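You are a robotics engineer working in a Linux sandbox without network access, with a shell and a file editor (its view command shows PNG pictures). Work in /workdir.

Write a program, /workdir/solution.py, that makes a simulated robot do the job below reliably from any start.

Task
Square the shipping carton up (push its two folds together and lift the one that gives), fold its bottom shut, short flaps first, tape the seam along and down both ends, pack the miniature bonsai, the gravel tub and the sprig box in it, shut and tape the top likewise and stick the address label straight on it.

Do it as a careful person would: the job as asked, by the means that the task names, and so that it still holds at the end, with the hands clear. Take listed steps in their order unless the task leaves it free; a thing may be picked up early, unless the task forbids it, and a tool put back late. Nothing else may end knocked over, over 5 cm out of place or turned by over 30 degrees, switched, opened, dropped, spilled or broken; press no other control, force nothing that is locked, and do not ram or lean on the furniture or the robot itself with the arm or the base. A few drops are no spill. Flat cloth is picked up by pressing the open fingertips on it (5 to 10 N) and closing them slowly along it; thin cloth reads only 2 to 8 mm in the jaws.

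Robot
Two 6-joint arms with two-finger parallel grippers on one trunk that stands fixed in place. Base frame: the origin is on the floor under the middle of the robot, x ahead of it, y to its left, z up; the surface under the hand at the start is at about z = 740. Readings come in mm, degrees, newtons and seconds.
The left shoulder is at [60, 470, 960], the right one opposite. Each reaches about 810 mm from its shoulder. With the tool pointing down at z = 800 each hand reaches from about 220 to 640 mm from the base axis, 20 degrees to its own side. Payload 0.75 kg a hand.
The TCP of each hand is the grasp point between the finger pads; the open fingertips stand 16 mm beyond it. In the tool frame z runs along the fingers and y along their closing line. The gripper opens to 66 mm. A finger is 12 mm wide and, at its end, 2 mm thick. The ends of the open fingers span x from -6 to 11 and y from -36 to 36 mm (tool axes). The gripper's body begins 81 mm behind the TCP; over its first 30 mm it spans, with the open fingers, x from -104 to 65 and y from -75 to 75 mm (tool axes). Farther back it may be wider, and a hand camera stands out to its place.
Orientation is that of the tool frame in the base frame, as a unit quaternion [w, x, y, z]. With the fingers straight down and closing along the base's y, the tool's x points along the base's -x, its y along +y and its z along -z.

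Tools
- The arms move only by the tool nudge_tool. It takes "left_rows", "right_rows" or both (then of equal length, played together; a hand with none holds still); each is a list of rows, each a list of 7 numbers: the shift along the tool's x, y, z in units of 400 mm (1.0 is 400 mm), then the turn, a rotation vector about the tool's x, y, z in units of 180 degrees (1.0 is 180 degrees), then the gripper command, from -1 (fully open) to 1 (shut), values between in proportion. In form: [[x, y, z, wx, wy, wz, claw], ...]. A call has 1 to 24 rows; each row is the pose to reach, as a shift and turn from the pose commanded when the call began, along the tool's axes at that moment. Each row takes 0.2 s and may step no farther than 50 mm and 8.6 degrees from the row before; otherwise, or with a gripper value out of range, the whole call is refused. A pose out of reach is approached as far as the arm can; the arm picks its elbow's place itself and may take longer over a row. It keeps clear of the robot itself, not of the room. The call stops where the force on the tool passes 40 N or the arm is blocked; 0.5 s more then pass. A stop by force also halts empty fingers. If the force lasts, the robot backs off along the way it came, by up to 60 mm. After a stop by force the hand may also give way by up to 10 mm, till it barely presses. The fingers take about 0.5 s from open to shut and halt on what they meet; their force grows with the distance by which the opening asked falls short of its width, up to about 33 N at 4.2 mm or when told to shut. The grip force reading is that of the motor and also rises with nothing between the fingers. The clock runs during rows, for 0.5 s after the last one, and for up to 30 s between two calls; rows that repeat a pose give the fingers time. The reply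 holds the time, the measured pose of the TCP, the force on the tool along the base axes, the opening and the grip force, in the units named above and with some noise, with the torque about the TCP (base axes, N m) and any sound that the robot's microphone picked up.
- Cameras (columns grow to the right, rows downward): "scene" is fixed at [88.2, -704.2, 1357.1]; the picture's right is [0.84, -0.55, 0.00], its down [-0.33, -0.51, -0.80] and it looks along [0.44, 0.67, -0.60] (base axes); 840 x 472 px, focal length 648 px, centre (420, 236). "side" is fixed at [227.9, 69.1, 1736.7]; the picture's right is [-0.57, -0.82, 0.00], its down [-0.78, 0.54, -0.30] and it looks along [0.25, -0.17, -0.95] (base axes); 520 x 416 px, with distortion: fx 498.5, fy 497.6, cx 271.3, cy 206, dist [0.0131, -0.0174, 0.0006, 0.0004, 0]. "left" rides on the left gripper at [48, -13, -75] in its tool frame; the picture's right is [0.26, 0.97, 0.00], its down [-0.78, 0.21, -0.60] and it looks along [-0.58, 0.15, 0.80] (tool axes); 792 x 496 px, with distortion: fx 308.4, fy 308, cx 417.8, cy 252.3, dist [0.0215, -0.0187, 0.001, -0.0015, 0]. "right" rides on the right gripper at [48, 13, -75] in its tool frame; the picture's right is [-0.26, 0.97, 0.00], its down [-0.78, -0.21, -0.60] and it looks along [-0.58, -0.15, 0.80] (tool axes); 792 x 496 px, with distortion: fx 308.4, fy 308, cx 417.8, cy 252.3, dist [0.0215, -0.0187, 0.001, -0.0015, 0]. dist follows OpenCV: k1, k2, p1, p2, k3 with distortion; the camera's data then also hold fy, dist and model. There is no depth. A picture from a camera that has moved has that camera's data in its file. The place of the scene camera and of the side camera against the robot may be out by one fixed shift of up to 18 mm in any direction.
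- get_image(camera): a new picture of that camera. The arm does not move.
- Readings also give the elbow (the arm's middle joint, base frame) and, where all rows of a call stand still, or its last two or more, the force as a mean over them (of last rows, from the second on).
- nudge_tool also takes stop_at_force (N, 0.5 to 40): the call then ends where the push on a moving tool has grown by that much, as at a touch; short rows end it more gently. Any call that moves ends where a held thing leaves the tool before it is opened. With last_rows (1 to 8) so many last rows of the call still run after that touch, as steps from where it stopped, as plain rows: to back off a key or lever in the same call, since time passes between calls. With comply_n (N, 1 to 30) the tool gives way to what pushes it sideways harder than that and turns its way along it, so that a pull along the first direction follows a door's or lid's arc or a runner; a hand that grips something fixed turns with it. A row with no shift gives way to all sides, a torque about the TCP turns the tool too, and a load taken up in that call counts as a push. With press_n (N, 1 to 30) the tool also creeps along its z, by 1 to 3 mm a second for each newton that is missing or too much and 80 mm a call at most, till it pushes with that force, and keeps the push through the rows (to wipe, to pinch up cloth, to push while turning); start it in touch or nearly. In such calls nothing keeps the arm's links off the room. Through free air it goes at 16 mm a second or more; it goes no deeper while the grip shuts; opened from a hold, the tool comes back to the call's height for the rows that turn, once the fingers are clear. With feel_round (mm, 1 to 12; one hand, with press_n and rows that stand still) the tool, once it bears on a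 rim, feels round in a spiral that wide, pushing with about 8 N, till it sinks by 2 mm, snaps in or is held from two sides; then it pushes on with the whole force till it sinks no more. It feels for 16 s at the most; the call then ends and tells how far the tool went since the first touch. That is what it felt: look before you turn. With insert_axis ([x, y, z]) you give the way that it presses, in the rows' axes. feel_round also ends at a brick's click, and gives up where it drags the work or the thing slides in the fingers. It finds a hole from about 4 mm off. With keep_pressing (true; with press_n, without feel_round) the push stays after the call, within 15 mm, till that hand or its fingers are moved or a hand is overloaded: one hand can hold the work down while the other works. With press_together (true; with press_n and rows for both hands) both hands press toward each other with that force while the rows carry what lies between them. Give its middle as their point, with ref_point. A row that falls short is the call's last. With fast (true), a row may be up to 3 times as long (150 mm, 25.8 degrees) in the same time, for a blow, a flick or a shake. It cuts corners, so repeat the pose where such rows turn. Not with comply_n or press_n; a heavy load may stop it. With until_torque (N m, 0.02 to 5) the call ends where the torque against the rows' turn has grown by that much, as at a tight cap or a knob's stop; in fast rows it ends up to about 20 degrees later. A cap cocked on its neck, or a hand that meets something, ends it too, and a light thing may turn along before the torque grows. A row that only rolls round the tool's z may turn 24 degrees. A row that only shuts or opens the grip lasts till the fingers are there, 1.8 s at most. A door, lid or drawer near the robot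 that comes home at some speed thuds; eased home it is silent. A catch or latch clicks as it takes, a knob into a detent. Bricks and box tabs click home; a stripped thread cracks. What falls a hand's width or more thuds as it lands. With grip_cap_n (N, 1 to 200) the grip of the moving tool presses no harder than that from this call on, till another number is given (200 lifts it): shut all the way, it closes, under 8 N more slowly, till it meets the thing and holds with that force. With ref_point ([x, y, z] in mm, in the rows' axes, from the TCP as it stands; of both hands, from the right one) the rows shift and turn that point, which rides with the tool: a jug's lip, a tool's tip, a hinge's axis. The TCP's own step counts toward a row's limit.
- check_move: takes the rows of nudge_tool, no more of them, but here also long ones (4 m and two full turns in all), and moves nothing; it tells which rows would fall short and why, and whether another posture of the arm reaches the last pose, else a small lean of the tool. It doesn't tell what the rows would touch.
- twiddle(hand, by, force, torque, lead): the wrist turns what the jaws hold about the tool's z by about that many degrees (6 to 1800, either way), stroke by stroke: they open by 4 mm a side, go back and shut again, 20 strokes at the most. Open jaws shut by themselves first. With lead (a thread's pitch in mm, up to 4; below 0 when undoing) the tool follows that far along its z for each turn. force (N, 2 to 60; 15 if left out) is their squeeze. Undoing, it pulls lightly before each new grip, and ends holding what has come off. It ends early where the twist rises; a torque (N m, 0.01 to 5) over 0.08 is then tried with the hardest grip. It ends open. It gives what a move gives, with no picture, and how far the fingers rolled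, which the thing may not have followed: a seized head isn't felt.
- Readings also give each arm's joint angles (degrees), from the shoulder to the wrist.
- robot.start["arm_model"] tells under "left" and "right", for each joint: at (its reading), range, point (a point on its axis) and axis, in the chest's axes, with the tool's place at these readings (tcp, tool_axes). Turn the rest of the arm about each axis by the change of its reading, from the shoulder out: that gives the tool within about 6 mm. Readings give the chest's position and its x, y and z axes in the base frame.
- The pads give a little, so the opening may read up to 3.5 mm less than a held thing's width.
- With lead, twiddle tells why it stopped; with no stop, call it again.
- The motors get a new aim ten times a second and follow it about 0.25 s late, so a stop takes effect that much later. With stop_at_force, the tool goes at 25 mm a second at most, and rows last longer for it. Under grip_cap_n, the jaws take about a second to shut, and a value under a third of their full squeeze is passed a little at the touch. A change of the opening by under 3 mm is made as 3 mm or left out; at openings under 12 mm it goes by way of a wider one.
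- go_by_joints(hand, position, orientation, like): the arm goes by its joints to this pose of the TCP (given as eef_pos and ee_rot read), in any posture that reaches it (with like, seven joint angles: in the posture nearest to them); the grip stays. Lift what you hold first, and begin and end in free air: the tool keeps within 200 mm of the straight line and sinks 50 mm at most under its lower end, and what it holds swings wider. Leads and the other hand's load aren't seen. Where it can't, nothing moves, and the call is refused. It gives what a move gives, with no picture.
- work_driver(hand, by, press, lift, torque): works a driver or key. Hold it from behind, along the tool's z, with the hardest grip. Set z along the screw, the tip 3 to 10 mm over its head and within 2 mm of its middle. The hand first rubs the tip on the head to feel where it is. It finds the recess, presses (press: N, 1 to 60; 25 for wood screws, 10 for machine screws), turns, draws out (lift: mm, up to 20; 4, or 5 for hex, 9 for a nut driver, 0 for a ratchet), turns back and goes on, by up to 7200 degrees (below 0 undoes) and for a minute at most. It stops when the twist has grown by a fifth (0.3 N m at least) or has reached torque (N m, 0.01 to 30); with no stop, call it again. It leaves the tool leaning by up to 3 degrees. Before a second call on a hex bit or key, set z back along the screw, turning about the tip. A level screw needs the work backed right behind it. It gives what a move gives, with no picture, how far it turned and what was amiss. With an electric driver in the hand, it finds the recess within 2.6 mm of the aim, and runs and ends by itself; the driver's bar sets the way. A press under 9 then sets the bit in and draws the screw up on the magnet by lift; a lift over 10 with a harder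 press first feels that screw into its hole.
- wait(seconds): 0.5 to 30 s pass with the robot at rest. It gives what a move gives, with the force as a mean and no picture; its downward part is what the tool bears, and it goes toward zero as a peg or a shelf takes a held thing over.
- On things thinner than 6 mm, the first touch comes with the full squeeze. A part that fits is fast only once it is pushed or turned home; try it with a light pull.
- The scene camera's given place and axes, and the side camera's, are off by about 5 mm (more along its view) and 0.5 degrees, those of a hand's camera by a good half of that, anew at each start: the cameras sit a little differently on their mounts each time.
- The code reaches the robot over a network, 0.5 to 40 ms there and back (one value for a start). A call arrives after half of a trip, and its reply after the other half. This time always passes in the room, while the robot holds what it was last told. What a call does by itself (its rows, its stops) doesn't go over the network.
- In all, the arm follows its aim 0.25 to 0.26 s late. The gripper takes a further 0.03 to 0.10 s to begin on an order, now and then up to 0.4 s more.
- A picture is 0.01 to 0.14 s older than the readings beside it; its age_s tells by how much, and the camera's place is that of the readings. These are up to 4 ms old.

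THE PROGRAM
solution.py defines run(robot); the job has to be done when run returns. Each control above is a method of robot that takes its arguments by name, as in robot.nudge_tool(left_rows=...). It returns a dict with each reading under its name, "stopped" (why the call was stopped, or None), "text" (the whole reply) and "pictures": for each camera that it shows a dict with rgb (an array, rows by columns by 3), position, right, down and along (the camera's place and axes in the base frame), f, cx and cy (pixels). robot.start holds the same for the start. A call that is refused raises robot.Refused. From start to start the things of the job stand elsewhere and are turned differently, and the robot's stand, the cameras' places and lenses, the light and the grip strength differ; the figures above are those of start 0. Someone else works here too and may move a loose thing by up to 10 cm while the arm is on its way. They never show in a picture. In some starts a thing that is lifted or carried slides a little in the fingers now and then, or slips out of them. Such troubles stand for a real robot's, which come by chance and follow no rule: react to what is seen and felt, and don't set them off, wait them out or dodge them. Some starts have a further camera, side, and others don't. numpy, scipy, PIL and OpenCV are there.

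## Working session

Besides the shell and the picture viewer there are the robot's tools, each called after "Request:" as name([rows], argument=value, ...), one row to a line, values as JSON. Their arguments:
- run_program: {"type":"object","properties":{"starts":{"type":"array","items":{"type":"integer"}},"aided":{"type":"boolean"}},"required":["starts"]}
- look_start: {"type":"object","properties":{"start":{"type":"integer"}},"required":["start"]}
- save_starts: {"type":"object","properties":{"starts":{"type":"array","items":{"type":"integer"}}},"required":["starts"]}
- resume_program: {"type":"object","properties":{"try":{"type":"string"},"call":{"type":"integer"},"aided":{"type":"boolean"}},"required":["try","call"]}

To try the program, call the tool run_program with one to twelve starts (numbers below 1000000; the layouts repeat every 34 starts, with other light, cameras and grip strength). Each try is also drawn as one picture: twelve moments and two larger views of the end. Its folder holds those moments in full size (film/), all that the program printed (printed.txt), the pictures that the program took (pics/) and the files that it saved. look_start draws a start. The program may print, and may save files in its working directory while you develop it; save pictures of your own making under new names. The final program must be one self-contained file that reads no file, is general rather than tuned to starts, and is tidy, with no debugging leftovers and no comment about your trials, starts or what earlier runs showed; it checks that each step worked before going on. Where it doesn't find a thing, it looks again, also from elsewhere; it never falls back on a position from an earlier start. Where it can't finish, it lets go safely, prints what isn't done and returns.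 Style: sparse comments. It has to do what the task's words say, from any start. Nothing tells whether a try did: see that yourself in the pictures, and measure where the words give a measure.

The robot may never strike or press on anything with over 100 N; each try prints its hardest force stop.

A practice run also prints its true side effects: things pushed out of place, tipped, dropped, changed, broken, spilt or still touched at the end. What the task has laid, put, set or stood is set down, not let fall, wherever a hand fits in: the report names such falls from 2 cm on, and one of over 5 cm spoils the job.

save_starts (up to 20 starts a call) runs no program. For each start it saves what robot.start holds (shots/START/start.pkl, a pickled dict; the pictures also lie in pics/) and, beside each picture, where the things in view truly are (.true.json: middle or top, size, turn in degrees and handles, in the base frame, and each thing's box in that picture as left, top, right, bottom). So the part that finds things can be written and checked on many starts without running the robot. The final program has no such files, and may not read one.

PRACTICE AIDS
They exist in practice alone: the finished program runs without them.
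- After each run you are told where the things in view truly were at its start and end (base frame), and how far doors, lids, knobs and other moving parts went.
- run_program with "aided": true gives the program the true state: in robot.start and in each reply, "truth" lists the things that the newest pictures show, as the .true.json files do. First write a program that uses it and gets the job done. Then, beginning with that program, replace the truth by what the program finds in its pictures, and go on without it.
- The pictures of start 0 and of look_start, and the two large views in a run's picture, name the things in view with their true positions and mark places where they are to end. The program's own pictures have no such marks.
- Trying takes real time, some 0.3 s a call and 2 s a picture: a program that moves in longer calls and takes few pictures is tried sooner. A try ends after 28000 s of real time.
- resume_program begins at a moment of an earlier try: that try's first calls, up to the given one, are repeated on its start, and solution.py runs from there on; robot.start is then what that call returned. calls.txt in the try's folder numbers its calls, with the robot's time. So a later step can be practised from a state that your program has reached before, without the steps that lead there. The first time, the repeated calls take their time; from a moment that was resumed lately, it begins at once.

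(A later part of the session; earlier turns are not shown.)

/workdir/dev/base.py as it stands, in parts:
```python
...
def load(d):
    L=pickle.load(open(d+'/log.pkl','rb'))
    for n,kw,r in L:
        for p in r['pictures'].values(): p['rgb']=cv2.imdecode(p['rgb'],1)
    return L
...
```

Request:
resume_program(try="075_start7", call=848, aided=true)

```text
start 7: the program ran to its end; ended at 998 s after 53 calls; force stops 0; side effects: none; picture: runs/077_start7/film.png
truly, at the start (base frame, mm): shipping carton middle [450.0, -55.0, 742.0], turned -90.0 degrees; miniature bonsai middle [456.0, 315.0, 783.0], turned -162.0 degrees; shipping carton inside top [400.0, -55.0, 818.0], turned -90.0 degrees; gravel tub middle [312.0, 283.0, 771.0], turned 174.0 degrees; sprig box middle [315.0, 152.0, 757.0], turned -12.0 degrees; address label middle [555.0, 220.0, 815.0], turned -90.0 degrees; shipping carton front bottom flap middle [356.0, -55.0, 742.0], turned to 0.0 degrees (shut 90.0, open 0.0); shipping carton left bottom flap middle [360.0, -20.0, 748.0], turned to 0.0 degrees (shut 90.0, open 0.0); shipping carton back bottom flap middle [356.0, -205.0, 751.0], turned to 0.0 degrees (shut 90.0, open 0.0); shipping carton left wall middle [450.0, -20.0, 748.0], turned to 2.0 degrees (shut 90.0, open 0.0); shipping carton back wall middle [450.0, -205.0, 751.0], turned to 178.0 degrees (shut 90.0, open 0.0); label feeder middle [581.0, 220.0, 777.0], turned -90.0 degrees; shipping carton left top flap middle [540.0, -20.0, 748.0], turned to 0.0 degrees (shut 90.0, open 0.0); shipping carton front top flap middle [544.0, -55.0, 742.0], turned to 0.0 degrees (shut 90.0, open 0.0); shipping carton back top flap middle [544.0, -205.0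, 751.0], turned to 0.0 degrees (shut 90.0, open 0.0); red tape gun middle [464.0, -456.0, 769.0], turned 10.0 degrees
truly, at the end (base frame, mm): shipping carton middle [415.0, -101.0, 797.0], turned -51.0 degrees; address label middle [341.0, -162.0, 855.0], turned -141.0 degrees; shipping carton left top flap middle [309.0, -92.0, 849.0], turned to 89.9 degrees (shut 90.0, open 0.0); shipping carton back top flap middle [325.0, -174.0, 853.0], turned to 90.2 degrees (shut 90.0, open 0.0); shipping carton front top flap middle [385.0, -125.0, 853.0], turned to 90.2 degrees (shut 90.0, open 0.0); shipping carton left wall middle [285.0, -62.0, 797.0], turned to 89.8 degrees (shut 90.0, open 0.0); shipping carton right top flap middle [402.0, -206.0, 849.0], turned to 89.9 degrees (shut 90.0, open 0.0); shipping carton back wall middle [296.0, -198.0, 797.0], turned to 90.2 degrees (shut 90.0, open 0.0); shipping carton right wall middle [425.0, -236.0, 797.0], turned to 89.8 degrees (shut 90.0, open 0.0); red tape gun middle [474.0, -465.0, 769.0], turned 8.0 degrees
truly, parts that move: shipping carton front bottom flap turns from 90 (shut) to 0 (open) degrees: 0 at the start, 0 to 0 on the way, 0 at the end; shipping carton left bottom flap turns from 90 (shut) to 0 (open) degrees: 0 at the start, 0 to 0 on the way, 0 at the end; shipping carton back bottom flap turns from 90 (shut) to 0 (open) degrees: 0 at the start, 0 to 90 on the way, 90 at the end; shipping carton left wall turns from 90 (shut) to 0 (open) degrees: 2 at the start, 2 to 89.8 on the way, 89.8 at the end; shipping carton back wall turns from 90 (shut) to 0 (open) degrees: 178 at the start, 90.2 to 178 on the way, 90.2 at the end; shipping carton left top flap turns from 90 (shut) to 0 (open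) degrees: 0 at the start, 0 to 90 on the way, 89.9 at the end; shipping carton front top flap turns from 90 (shut) to 0 (open) degrees: 0 at the start, 0 to 90.3 on the way, 90.2 at the end; shipping carton back top flap turns from 90 (shut) to 0 (open) degrees: 0 at the start, 0 to 90.3 on the way, 90.2 at the end
```

```bash
cd /workdir && ./last | cut -c1-230 | sed 's/|.* C4/ C4/'; ./mo scene 5 300 400,120,560,290 3:
```

```text
/workdir/runs/077_start7
[ 367.  -163.5  797.3] -49.0
over #857 l:324,-148,924 e0,0,-1 F1,-4,-2  C425,-113,797 y-49 t90 
    uvz [  7.4 -19.7  39.5] yaw -139.0 35 [ 9.5 69.5] 0.2
z50 #861 l:323,-147,907 e-1,0,-3 F2,-6,-2  C425,-113,797 y-49 t90 
    uvz [  8.9 -21.   26.5] yaw -139.0 30 [-0.5 52.5] 0.2
z35 #865 l:318,-141,893 e0,1,-2 F0,2,-3  C425,-113,797 y-49 t90 
    uvz [  4.6 -19.9  19.5] yaw -139.0 21 [ 0.5 38.5] 0.2
z20 #868 l:317,-138,880 e1,0,0 F1,-1,2  C425,-113,797 y-49 t90 
    uvz [  2.4 -19.3  12.5] yaw -139.0 13 [ 0.5 25.5] 0.2
z6 #872 l:315,-137,868 e1,-1,2 F2,-4,1  C424,-113,797 y-49 t90 
    uvz [  1.8 -20.1   6.5] yaw -139.0 0 [ 0.5 13.5] 0.2
(np.float64(48.34158265671407), array([  28.4,   21.2,  100.1,   19.6,   64.1, -112. ]))
press #878 l:315,-137,868 e0,0,2 F4,-5,2 r:384,-219,870 e-1,-1,-2 F0,-1,14  C424,-112,797 y-49 t90 
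    uvz [  1.8 -20.1   6.5] yaw -139.0 0 [ 0.5 13.5] 0.2
rub #881 l:315,-137,868 e0,0,2 F1,-1,4 r:350,-181,869 e3,-7,-3 F2,0,0  C424,-112,797 y-49 t90 
    uvz [  1.  -19.4   6.5] yaw -139.0 0 [ 0.5 13.5] 0.2
open #885 l:315,-137,872 e0,0,3 F0,2,4 r:346,-177,869 e-1,-3,-2 F3,0,3  C424,-112,797 y-49 t90 
    uvz [  0.3 -20.2   5.5] yaw -139.0 0 [ 0.5 11.5] 11.4
back12 #888 l:309,-128,872 e2,0,3 F3,-6,0 r:346,-177,869 e-1,-3,-2 F2,1,2  C424,-112,797 y-49 t90 
    uvz [ -0.4 -19.5   4.5] yaw -139.0 0 [0.5 8.5] 11.5
back25 #891 l:300,-118,871 e2,0,2 F2,-6,-1 r:346,-177,869 e-1,-3,-2 F2,2,2  C424,-112,797 y-49 t90 
    uvz [ -0.4 -19.5   0.5] yaw -139.0 0 [0.5 0.5] 11.5
back60 #894 l:277,-90,869 e1,1,0 F2,-4,-2 r:346,-177,869 e-1,-3,-2 F2,1,2  C424,-112,797 y-49 t90 
    uvz [ -0.4 -19.5   0.5] yaw -139.0 0 [0.5 0.5] 11.8
rub2 #898 l:251,-63,936 e-1,2,-4 F2,-4,-2 r:320,-145,869 e2,-4,-3 F-1,-2,1  C415,-101,797 y-51 t90 
    uvz [-18.2 -18.6   0.5] yaw -141.0 0 [0.5 0.5] 12.2
up #901 l:251,-63,936 e-1,2,-4 F0,-4,-3 r:318,-140,951 e0,1,-1 F1,0,-2  C415,-101,797 y-51 t90 
    uvz [-18.2 -18.6   0.5] yaw -141.0 0 [0.5 0.5] 12.2
/workdir/runs/077_start7 12 (954, 1500, 3)
```

View /workdir/tmp/m.png

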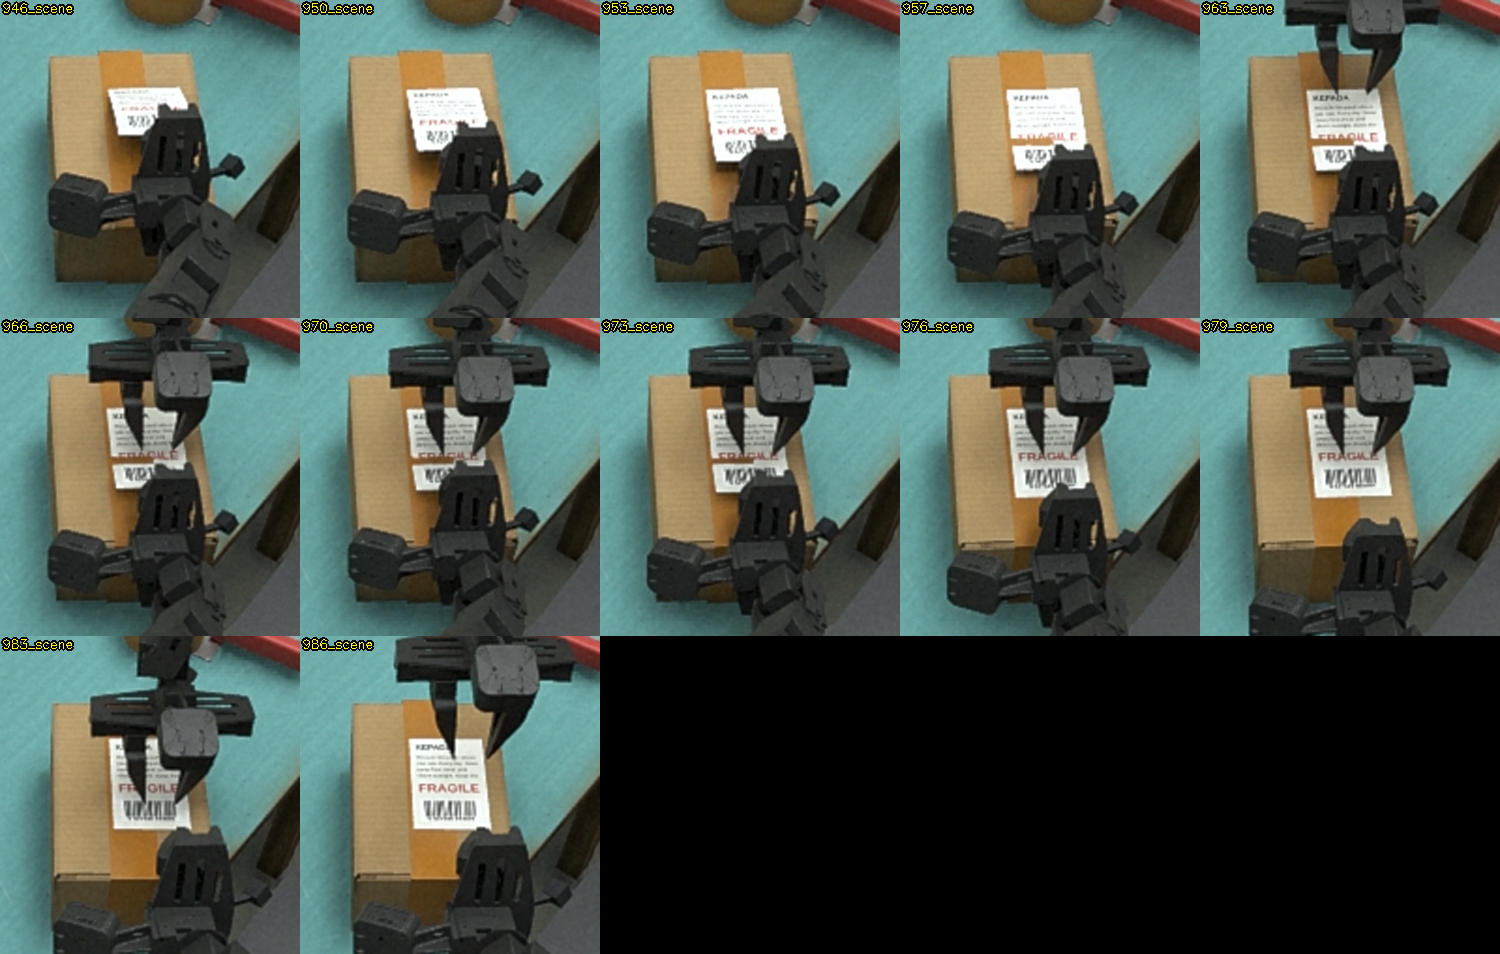

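```bash
cd /workdir
cat dev/x_sq.py dev/x_sq2.py dev/x_up.py
```

```text
def corner(R,gap,v):
    return lowtip(R,gap)+R[:,0]*6*np.sign(R[:,0]@v)
def main(b):
    begin(b); c,d,v=cframe(b)
    zl=tilt(v+d*1.0,33); pl=c+d*0-v*142; RL=rolls('left',[pl+UP*40,pl+UP*140],zl,UP); tl=corner(RL,66,v)
    zr=tilt(-d+v*.3,31); pr=c+d*274-v*112; RR=rolls('right',[pr+UP*40,pr+UP*140],zr,UP); tr=lowtip(RR,66)
    b.play({'left':b.jline('left',pl-tl+UP*90,RL,66),'right':b.jline('right',pr-tr+UP*90,RR,66)})
    b.play({'left':b.line('left',pl-tl+UP*10),'right':b.line('right',pr-tr+UP*10)}); b.settle(*HANDS)
    b.play({'left':b.line('left',pl-tl-UP*8,step=5),'right':b.line('right',pr-tr-UP*8,step=5)}); S(b,'table')
    z={h:tipz(b,h)-TABLE for h in HANDS}; print(z); pl=pl+UP*z['left']-tl; pr=pr+UP*z['right']-tr
    b.play({'left':b.line('left',pl+UP*6,step=5)}); b.settle('left',tol=.7)
    b.move('left',pl+UP*6+v*19,step=4); S(b,'in','left'); print(tipz(b,'left')-TABLE-z['left'])
    b.move('left',pl-UP*2+v*20,step=3); S(b,'pin','left'); print(tipz(b,'left')-TABLE-z['left'])
    b.move('right',pr-UP*2,step=4); b.move('right',pr-UP*2-d*24,step=4); S(b,'under','right'); print(tipz(b,'right')-TABLE-z['right'])
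    for t in (4,8,12,16,20):
        a=np.radians(t); b.move('right',pr-d*(24+min(t,12)*.8+142*(1-np.cos(a)))+UP*138*np.sin(a),step=4); S(b,f't{t}','left')
    b.move('left',pl+UP*7+v*16,step=3); b.move('left',pl+UP*7-v*15,step=5); S(b,'lout','left')
    b.move('right',pr+UP*8-d*24,step=5); b.move('right',pr+UP*8+d*5,step=5); S(b,'rout','left'); b.wait(10); S(b,'wait','scene')
def fold(c,d,t): a=np.radians(t); return c+d*(110+150*np.cos(a))+UP*(3.5+150*np.sin(a))
def main(b):
    b.look('scene'); c,d,v=cframe(b); pr,RR=b.aim('right'); pl,RL=b.aim('left')
    for k in (1,2):
        b.move('right',pr+UP*9*k-d*4*k,step=4); S(b,'more','left')
    b.move('right',pr-UP*22+d*4,step=6)
    b.play({'left':b.line('left',pl+UP*9,step=5)+b.line('left',pl+UP*12-v*25,start=(pl+UP*9,RL),step=9)})
    b.move('right',pr-UP*30+d*40,step=8); S(b,'free','scene'); c,d,v=cframe(b)
    b.play({h:b.line(h,b.aim(h)[0]+UP*110) for h in HANDS})
    zl=tilt(d,41); pl=c-d*122+UP*1-zl*16; RL=frame(zl,UP); RL=RL if RL[:,0]@v>0 else frame(zl,-UP)
    zr=tilt(-d,80); pr=c+d*285+UP*5-zr*16; RR=rolls('right',[pr],zr,v)
    if RR[:,0]@d>0: RR=frame(zr,-RR[:,1])
    b.play({'left':b.jline('left',pl+UP*80,RL,0),'right':b.jline('right',pr+UP*80,RR,66)})
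    b.play({'left':b.line('left',pl),'right':b.line('right',pr)}); b.settle(*HANDS); S(b,'set','scene')
    pl=pl+d*12; b.move('left',pl,step=6)
    def at(t,over): return fold(c,d,t)+d*(8-over)-UP*min(17,150*np.sin(np.radians(t))-3)-zr*16
    b.move('right',at(7,0),step=6); S(b,'touch','scene')
    for t,o in ((8,8),(10,14),(15,16),(25,14),(45,10),(70,8),(90,6),(100,6)):
        b.push['left']=d*min(o,10)*.6
        b.play({'right':b.line('right',at(t,o),step=8),'left':[b.aim('left')+(None,)]}); S(b,f't{t}','scene')
    b.push['left']=np.zeros(3)
    b.play({'right':b.line('right',at(100,-60),step=10),'left':b.line('left',pl-d*20)}); S(b,'rel','scene')
def fold(c,d,t): a=np.radians(t); return c+d*(110+150*np.cos(a))+UP*(3.5+150*np.sin(a))
def main(b):
    b.look('scene'); c,d,v=cframe(b); pr,RR=b.aim('right'); pl,RL=b.aim('left'); b.push['left']=np.zeros(3); b.wait(4)
    f0=fold(c,d,98); P=[]
    for t in range(93,39,-5):
        M=ex(-v*np.radians(24*np.clip((75-t)/30,0,1))*np.sign(np.cross(v,UP)@-d)); P.append((fold(c,d,t)+d*(98-t)*.3+M@(pr-f0),M@RR,None))
    b.play({'right':P,'left':[(pl,RL,None)]})
    b.play({'right':b.line('right',b.aim('right')[0]+d*40+UP*90),'left':b.line('left',pl-d*20+UP*150)}); S(b,'free','scene')
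    c,d,v,th=tube(b); th=th if th<70 else 46; c[2]=TABLE; a=np.radians(th); u=150*np.cos(a); mid=c+d*u/2+UP*(3.5+75*np.sin(a))
    z=tilt(v+d*.75,8); g=c+d*(u-62)-v*120+UP*(12+150*np.sin(a)); end=np.array([385,-5,740+132.])
    def make(s):
        R=frame(z,UP*s); P=[(g-z*42,R,46),(g,R,46)]
        for t in np.linspace(0,1,14)[1:]:
            f=t*np.pi/2; M=ex(-d*f); m=mid+(end-mid)*t; m[2]=TABLE+132*np.sin(f)+(mid[2]-TABLE)*np.cos(f)+min(t*30,8)
            P.append((m+M@(g-mid),M@R,0))
        return P
    P=pick_roll('left',make); print(th,path_margin('left',P),P[-1][0])
    b.jmove('left',P[0][0]+UP*50,P[0][1],46); b.move('left',P[0][0]); b.settle('left'); b.move('left',g,step=15); b.grip('left',0,4); S(b,'pinch','scene')
    b.play({'left':P[2:8]}); S(b,'half','scene'); b.play({'left':P[8:]}); S(b,'up','scene')
    b.move('left',P[-1][0]-UP*7); S(b,'down','scene')
    c,d,v,th=tube(b); z=tilt(-d,55); g=c+d*72; g[2]=TABLE+264-14
    if c[2]<800: g=end+d*20-v*54+UP*118; th=46
    R=rolls('right',[g,g-z*60],z,v); b.jmove('right',g-z*70,R,44); b.settle('right'); b.move('right',g,step=15); b.grip('right',0,4); S(b,'both','scene')
    pl,RL=b.aim('left'); e=lambda t:150*(d*np.cos(np.radians(t))+v*np.sin(np.radians(t)))
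    def to(t0,t1): b.play({h:[(p+s*(e(t)-e(th)),Q,None) for t in np.linspace(t0,t1,7)[1:]] for h,p,Q,s in(('left',pl,RL,.4),('right',g,R,-.6))}); S(b,f't{t1}','scene')
    to(th,90); to(90,120); to(120,148); b.wait(3); to(148,100)
    b.grip('right',44); S(b,'rel','scene'); b.grip('left',44); S(b,'rel','scene')
```

```bash
cd /workdir && cat dev/turn.py dev/splay.py dev/pack.py
```

```text
DIAG=np.degrees(np.arctan2(78.5,113.5))
def cage(h,c,head,th,way,first,out=0.,gap=56,pitch=22):
    e=np.array([np.cos(np.radians(head)),np.sin(np.radians(head)),0]); M=ex(e*np.radians(th*way)); s=SIDE[h]; n=-e*s
    R=M@orient(head+(0 if h=='left' else 180),pitch*np.cos(np.radians(th)),first[h]); side=M@np.cross(UP,n)
    return c-n*(138-gap/2*np.cos(np.radians(20.6))+out)+side*gap/2*np.sin(np.radians(20.6))*SKEW-R[:,2]*16-R[:,0]*6*np.clip((R[:,0]@n)*5,-1,1),R,gap
SKEW=-1
def turn(b,B,c2,h2):
    c0=B.at(0,0,-11); h0=B.head-DIAG; c2=np.array([*c2,740+68.]); best=[]
    def path(h,way,first):
        P=[cage(h,c0+UP*z,h0,0,way,first) for z in(0,15,30,50)]
        for t in np.linspace(0,1,31)[1:]:
            c=c0+(c2-c0)*t; c[2]=911+30*np.sin(np.pi*t)-25*t*t; P.append(cage(h,c,h0+(h2-h0)*t,180*t,way,first))
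        return P+[cage(h,c2+UP*z,h2,180,way,first) for z in(55,35,20,10,4,0)]
    for way in(1,-1):
        o=[max(((posture(h,path(h,way,{h:f}))[0],f) for f in(0,180))) for h in HANDS]; print(way,o); best.append((min(o)[0],way,{h:x[1] for h,x in zip(HANDS,o)}))
    _,way,first=max(best,key=lambda x:x[0]); P={h:path(h,way,first) for h in HANDS}
    for h in HANDS: travel(b,h,*cage(h,c0,h0,0,way,first,45),P[h])
    b.play({h:b.line(h,cage(h,c0,h0,0,way,first,5)[0],step=15) for h in HANDS}); b.settle(*HANDS)
    for i,j in((0,1),(1,4),(4,14),(14,24),(24,34),(34,40)):
        n=unit(P['right'][j-1][0]-P['left'][j-1][0])
        for h in HANDS: b.push[h]=-n*SIDE[h]*6+UP*.6
        b.play({h:P[h][i:j]*(3 if j==1 else 1) for h in HANDS})
    S(b,'down','scene')
    for h in HANDS: b.push[h]=np.zeros(3)
    b.play({h:b.line(h,cage(h,c2,h2,180,way,first,60)[0]+UP*25,step=12) for h in HANDS}); S(b,'turned','scene')
def top_pinch(B,h,a,back=0.,lean=35.,roll=0):
    k='k' if h=='left' else 'f'; o=B.side(k)[0]; al,le=np.radians([a,lean]); up=UP*np.cos(al)-o*np.sin(al); z=-SIDE[h]*B.d*np.sin(le)-up*np.cos(le)
    R=frame(z,np.cross(up,-SIDE[h]*B.d))@rz(np.radians(roll)); return B.flap(k,a,66,0,np.interp(lean,[35,55],[20,45])*SIDE[h])+up*back,R
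def splay(b,B,T):
    world(b,B); how={}
    def path(h,k): return [top_pinch(B,h,0,35,*k),top_pinch(B,h,0,0,*k)]+[top_pinch(Box(B.c+(T.c-B.c)*t,B.head+(T.head-B.head)*t,797.2),h,0,0,*k) for t in np.linspace(0,1,9)[1:]]+[top_pinch(T,h,a,0,*k) for a in range(-5,-46,-5)]
    for h in HANDS:
        how[h]=max(((le,r) for le in(25,35,45,55) for r in(0,180)),key=lambda k:min(posture(h,path(h,k))[0],20)-k[0]*.05); print(h,how[h],posture(h,path(h,how[h])))
    P={h:path(h,how[h]) for h in HANDS}
    for h in HANDS: travel(b,h,*P[h][0],44,P[h])
    b.settle(*HANDS); b.play({h:b.line(h,*P[h][1],step=15) for h in HANDS}); b.settle(*HANDS); b.play({h:[b.aim(h)+(0,)]*4 for h in HANDS}); S(b,'pinch','scene')
    b.play({h:[x+(0,) for x in P[h][2:10]] for h in HANDS}); S(b,'moved','scene')
    for i,j in((10,14),(14,19)):
        for h in HANDS: o=T.side('k' if h=='left' else 'f')[0]; b.push[h]=o*3-UP*2; b.twist[h]=np.cross(UP,o)*.35
        b.play({h:[x+(0,) for x in P[h][i:j]] for h in HANDS}); S(b,f'a{j}','scene')
    b.wait(5)
    for h in HANDS: b.push[h]=np.zeros(3); b.twist[h]=np.zeros(3)
    b.play({h:[x+(0,) for x in P[h][17:12:-1]] for h in HANDS}); b.play({h:[b.aim(h)+(24,)]*3 for h in HANDS})
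    b.play({h:b.line(h,*top_pinch(T,h,-20,50,*how[h]),step=15) for h in HANDS}); S(b,'splayed','scene')
ITEMS={'sprig box':dict(grip=36,u=-38,off=20,lean=0,turn=0,floor=747.5),'gravel tub':dict(grip=58,u=74,off=0,lean=16,turn=180,floor=747.5),'miniature bonsai':dict(grip=34,u=15,off=0,lean=2,turn=180,floor=743.5)}
def down(head,lean):
    d=np.array([np.cos(np.radians(head)),np.sin(np.radians(head)),0]); z=-UP*np.cos(np.radians(lean))-d*np.sin(np.radians(lean))
    return frame(z,np.cross(UP,d)),d
def pack(b,B,name):
    h='left'; it=ITEMS[name]; t=truth(b)[name]; c=np.array([*t['centre'][:2],TABLE+it['grip']]); world(b,B)
    for n in ITEMS:
        x=truth(b).get(n)
        if x and n!=name: b.things[n]=block(x['centre'],x['yaw'],x['size'])
    R1,_=down(B.head+it['turn'],it['lean']); p1=B.at(it['u'],0,0); p1[2]=it['floor']+it['grip']
    def grasp(head):
        R,d=down(head,it['lean']); return c+d*it['off'],R
    def score(head):
        p,R=grasp(head); m,q=posture(h,[(p,R),(p+UP*120,R)])
        return -99 if q is None else min(m,15)+min(clearance(b,h,q,66)[0],10)-abs(q[5]-ik(h,p1,R1)[5])*.02
    head=max([t['yaw'],t['yaw']+180] if it['off'] else range(0,360,15),key=score); p,R=grasp(head); print(name,head,score(head),posture(h,[(p1+UP*170,R1),(p1,R1)]))
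    travel(b,h,p+UP*95,R,66,[(p,R)]); b.settle(h); S(b,'over','left',[h])
    if np.linalg.norm(truth(b)[name]['centre'][:2]-c[:2])>3: return pack(b,B,name)
    b.move(h,p,step=15); b.settle(h); b.grip(h,0,6,grip_cap_n=10); print(b.last['left_opening'],b.last['left_grasp_force'])
    b.push[h]=UP*1.; b.move(h,p+UP*110,step=20); S(b,'lifted','left',[h]); print(truth(b).get(name)['centre'])
    b.load[h]=np.array([[0,0,it['grip']-25,40.]]); top=p1-B.d*(12 if it['u']>50 else 0); top[2]=942+it['grip']; R2=next(R for R in(ex(-B.v*np.radians(a))@R1 for a in range(0,40,3)) if posture(h,[(top,R)])[0]>5); travel(b,h,top,R2,None,[(p1,R1)]); b.settle(h); S(b,'above','left',[h])
    b.move(h,p1+UP*85,R1,step=25); b.settle(h); b.move(h,p1+UP*3,step=10); S(b,'in','left',[h]); print(truth(b).get(name)); b.move(h,p1-UP*3); S(b,'set','left',[h])
    b.grip(h,66,3,grip_cap_n=200); b.load.pop(h); b.move(h,p1+UP*85,step=25); b.move(h,top,R2,step=25); S(b,'out','left',[h]); x=truth(b).get(name); print(x and ((np.array(x['centre'])-B.c)@np.stack([B.d,B.v,UP],1),x['tilt'],x['yaw']))
```

```bash
cd /workdir && ls tmp | head -80; ls shots/7 shots/7/pics; python3 - <<'E'
import pickle,json,glob,numpy as np
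np.set_printoptions(suppress=True,linewidth=200,precision=1)
for s in range(0,34):
    st=pickle.load(open(f'shots/{s}/start.pkl','rb')); T={}
    for f in glob.glob(f'shots/{s}/**/*.true.json',recursive=True):
        t=json.load(open(f)); t=t if isinstance(t,list) else t['things']
        for x in t: T[x['name']]=x
    g=lambda k:next(('%4d,%4d,%4d'%(*x['centre'][:2],x['yaw']) for n,x in T.items() if k(n)),'      -       ')
    P=st['pictures']; sc=P['scene']
    print('%2d'%s,'C',g(lambda n:n=='shipping carton'),'G',g(lambda n:'gun' in n),'F',g(lambda n:'feeder' in n),'L',g(lambda n:'leaflet' in n),'b',g(lambda n:'bonsai' in n)[:9],'t',g(lambda n:'tub' in n)[:9],'s',g(lambda n:'sprig' in n),'cam',np.array(sc['position']).astype(int),int(sc['f']),sc['rgb'].shape[1],'S' if 'side' in P else '',T['shipping carton']['centre'][2],[n for n in T if not any(k in n for k in('carton','gun','feeder','leaflet','bonsai','tub','sprig','label'))])
E
```

```text
an1.py
an2.py
an3.py
an4.py
cal_004_start1.pkl
cal_004_start7.pkl
dims.py
fr2.py
fr3.py
fric.py
g1.py
gt.py
hull.py
hull0.npy
hull66.npy
keep.pkl
ko.pkl
lay.py
log.pkl
m.png
m1.png
m2.png
m3.png
mont.py
out.txt
pl1.py
pl2.py
pl3.py
pl4.py
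rec.pkl
state.pkl
stiff.py
tab.py
shots/7:
pics
start.pkl

shots/7/pics:
000_left.json
000_left.png
000_left.true.json
000_right.json
000_right.png
000_right.true.json
000_scene.json
000_scene.png
000_scene.true.json
000_side.json
000_side.png
000_side.true.json
 0 C  378, -83, -62 G       -        F  633, 208, -89 L       -        b  362, 198 t  288, 104 s  497, 205, 128 cam [  88 -704 1357] 648 840 S 742.0 []
 1 C  423, -92, -95 G       -        F       -        L       -        b  360, 124 t  374, 203 s  256, 223, -92 cam [ 113 -719 1395] 648 840 S 742.0 []
 2 C  450,-105, -90 G       -        F  581, 170, -90 L       -        b  560,  51 t  445, 232 s  323, 105,-154 cam [ 296 -760 1410] 593 840 S 742.0 []
 3 C  404,-180, -64 G       -        F  629, 116, -83 L       -        b  388, 240 t  504,   5 s  349,  26, -28 cam [ 244 -853 1498] 648 840 S 742.0 []
 4 C  409,-143, -81 G       -        F       -        L       -        b  468, 251 t  618, 220 s  481, 154, -13 cam [  -13 -1029  1651] 648 840 S 742.0 []
 5 C  497,-161, -99 G       -        F  603,  79, -73 L       -        b  454, 189 t  326,  96 s  446,  62, 128 cam [ 323 -737 1468] 610 840 S 742.0 []
 6 C  355,-157,-102 G       -        F  537, 207,-109 L       -        b  377, 239 t  410, 136 s  400,  27, 110 cam [  40 -977 1674] 648 840 S 742.0 []
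 7 C  450, -55, -90 G  464,-456,  10 F  581, 220, -90 L       -        b  456, 315 t  312, 283 s  315, 152, -12 cam [  71  377 1650] 513 840 S 742.0 []
 8 C  420,-168, -91 G       -        F       -        L       -        b  497,  26 t  311,  -4 s  422, 232,  98 cam [ 291  759 1729] 648 840 S 742.0 ['medium roof']
 9 C  361,-144, -88 G       -        F  531, 197,-100 L       -        b  442,  59 t  336, 252 s  340, 126,-158 cam [ 131 -687 1453] 605 840 S 742.0 []
10 C  461,-112, -60 G       -        F  670, 125, -65 L       -        b  484,  85 t  493, 175 s  387, 175,-105 cam [ 259 -833 1465] 648 840 S 742.0 []
11 C  500,  -5, -90 G       -        F  631, 270, -90 L       -        b  369, 172 t  516, 314 s  372, 273, 162 cam [ 314 -572 1513] 648 840 S 742.0 []
12 C  382,-193, -58 G       -        F       -        L       -        b  443,  36 t  455, 123 s  337, 117, -10 cam [ 123 -824 1389] 648 840 S 742.0 []
13 C  502, -24, -97 G  586,-394,   0 F  559, 326, -61 L       -        b  481, 183 t  566, 172 s  383, 285,  50 cam [ 195  700 1401] 648 840 S 742.0 []
14 C  476,-144, -72 G       -        F  620,  91, -74 L       -        b  618, -74 t  438,  86 s  326,  23, -81 cam [ 363 -811 1400] 600 840 S 742.0 []
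15 C  394,-117, -85 G       -        F       -        L       -        b  432,  63 t  539, 153 s  383, 191, 101 cam [ 211 -815 1457] 648 840 S 742.0 []
16 C  483,-194, -93 G       -        F  597,  54,-103 L       -        b  435,   8 t  527, 232 s  350,  42,  79 cam [ 291 -788 1402] 586 840 S 742.0 []
17 C  447,-139, -84 G       -        F  601, 219, -86 L       -        b  419, 225 t  459,  75 s  343,  60, -38 cam [ 203  586 1436] 579 840 S 742.0 []
18 C  408,-123, -68 G       -        F       -        L       -        b  354,  69 t  439,  98 s  338, 218, -15 cam [ 241 -777 1500] 648 840 S 742.0 []
19 C  380,-149, -91 G       -        F  625, 131, -83 L       -        b  410,  76 t  343, 211 s  312,  47,-175 cam [ 195 -731 1420] 639 840 S 742.0 []
20 C  399,-115, -92 G       -        F  614, 174, -88 L  701,-170, -94 b  368,  59 t  308, 211 s  483, 254,  20 cam [ 788 -448 1542] 553 840 S 742.0 []
21 C  356, -76, -74 G       -        F  588, 236, -82 L       -        b  344, 296 t  379, 194 s  469, 278, 100 cam [-287 -730 1616] 648 840 S 742.0 []
22 C  357,-119,-101 G       -        F  582, 108,-105 L  720,-235, -95 b  310, 230 t  318,  88 s  412, 191,  -7 cam [ 768 -560 1499] 514 840 S 742.0 []
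23 C  471,-132, -77 G       -        F  624, 165, -89 L       -        b  326,  75 t  458, 290 s  354, 254,-112 cam [   92 -1080  1541] 648 840 S 742.0 []
24 C  405,-145, -79 G       -        F       -        L       -        b  573, 261 t  466,  97 s  371, 109, 163 cam [  -3  629 1784] 648 840 S 742.0 ['medium roof', 'large roof', 'pagoda plinth']
25 C  444, -36, -66 G       -        F       -        L       -        b  597, 117 t  386, 292 s  349, 172,-178 cam [ 293 -664 1404] 532 840 S 742.0 []
26 C  536,-219, -94 G       -        F  573, 101, -93 L       -        b  299, -10 t  360,  81 s  495, -29, -11 cam [ 170 -954 1787] 648 840 S 742.0 []
27 C  405,-197, -90 G       -        F  522,  91, -81 L       -        b  561, -34 t  317, 118 s  378,  -8,  18 cam [ 259  534 1360] 648 840 S 742.0 []
28 C  397,-230, -93 G       -        F  614,  27,-102 L       -        b  422, -22 t  349, 168 s  312,  10, -19 cam [-184  496 1834] 648 840 S 742.0 []
29 C  416, -97, -96 G       -        F  581, 220, -90 L       -        b  385,  78 t  288,  58 s  320, 242,  75 cam [ 202 -730 1385] 593 840 S 742.0 []
30 C  472,-110, -62 G       -        F  597, 112,-118 L       -        b  386, 195 t  453,  99 s  310, -11,-109 cam [ 133 -670 1420] 648 840 S 742.0 []
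31 C  509,-148,-102 G       -        F       -        L       -        b  559, 267 t  400,  54 s  517,  74,-148 cam [ 209  737 1737] 648 840 S 742.0 []Traceback (most recent call last):
  File "<stdin>", line 10, in <module>
KeyError: 'shipping carton'
```

```bash
cd /workdir && cat tmp/mont.py; python3 - <<'E'
import cv2,numpy as np
def M(ss,out):
    o=[]
    for s in ss:
        im=cv2.resize(cv2.imread(f'shots/{s}/pics/000_scene.png'),(500,281),interpolation=cv2.INTER_AREA); cv2.putText(im,str(s),(4,20),0,.7,(0,0,255),2); o.append(im)
    cv2.imwrite(out,np.vstack([np.hstack(o[i:i+4]) for i in range(0,len(o),4)]))
M(range(0,20),'tmp/m1.png'); M(range(20,40),'tmp/m2.png')
E
```

```text
import sys, cv2, numpy as np
def mont(files, out, cols=3, scale=1.0):
    ims=[cv2.imread(f) for f in files]
    ims=[cv2.resize(i,None,fx=scale,fy=scale,interpolation=cv2.INTER_AREA if scale<1 else cv2.INTER_CUBIC) for i in ims]
    h=max(i.shape[0] for i in ims); w=max(i.shape[1] for i in ims)
    rows=(len(ims)+cols-1)//cols
    M=np.zeros((rows*h,cols*w,3),np.uint8)
    for k,i in enumerate(ims):
        y,x=k//cols*h,k%cols*w
        M[y:y+i.shape[0],x:x+i.shape[1]]=i
        t='/'.join(files[k].split('/')[-3:])
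        cv2.putText(M,t,(x+4,y+14),0,0.45,(0,0,0),3);cv2.putText(M,t,(x+4,y+14),0,0.45,(0,255,255),1)
    cv2.imwrite(out,M)
if __name__=='__main__':
    mont(sys.argv[4:],sys.argv[1],int(sys.argv[2]),float(sys.argv[3]))
```

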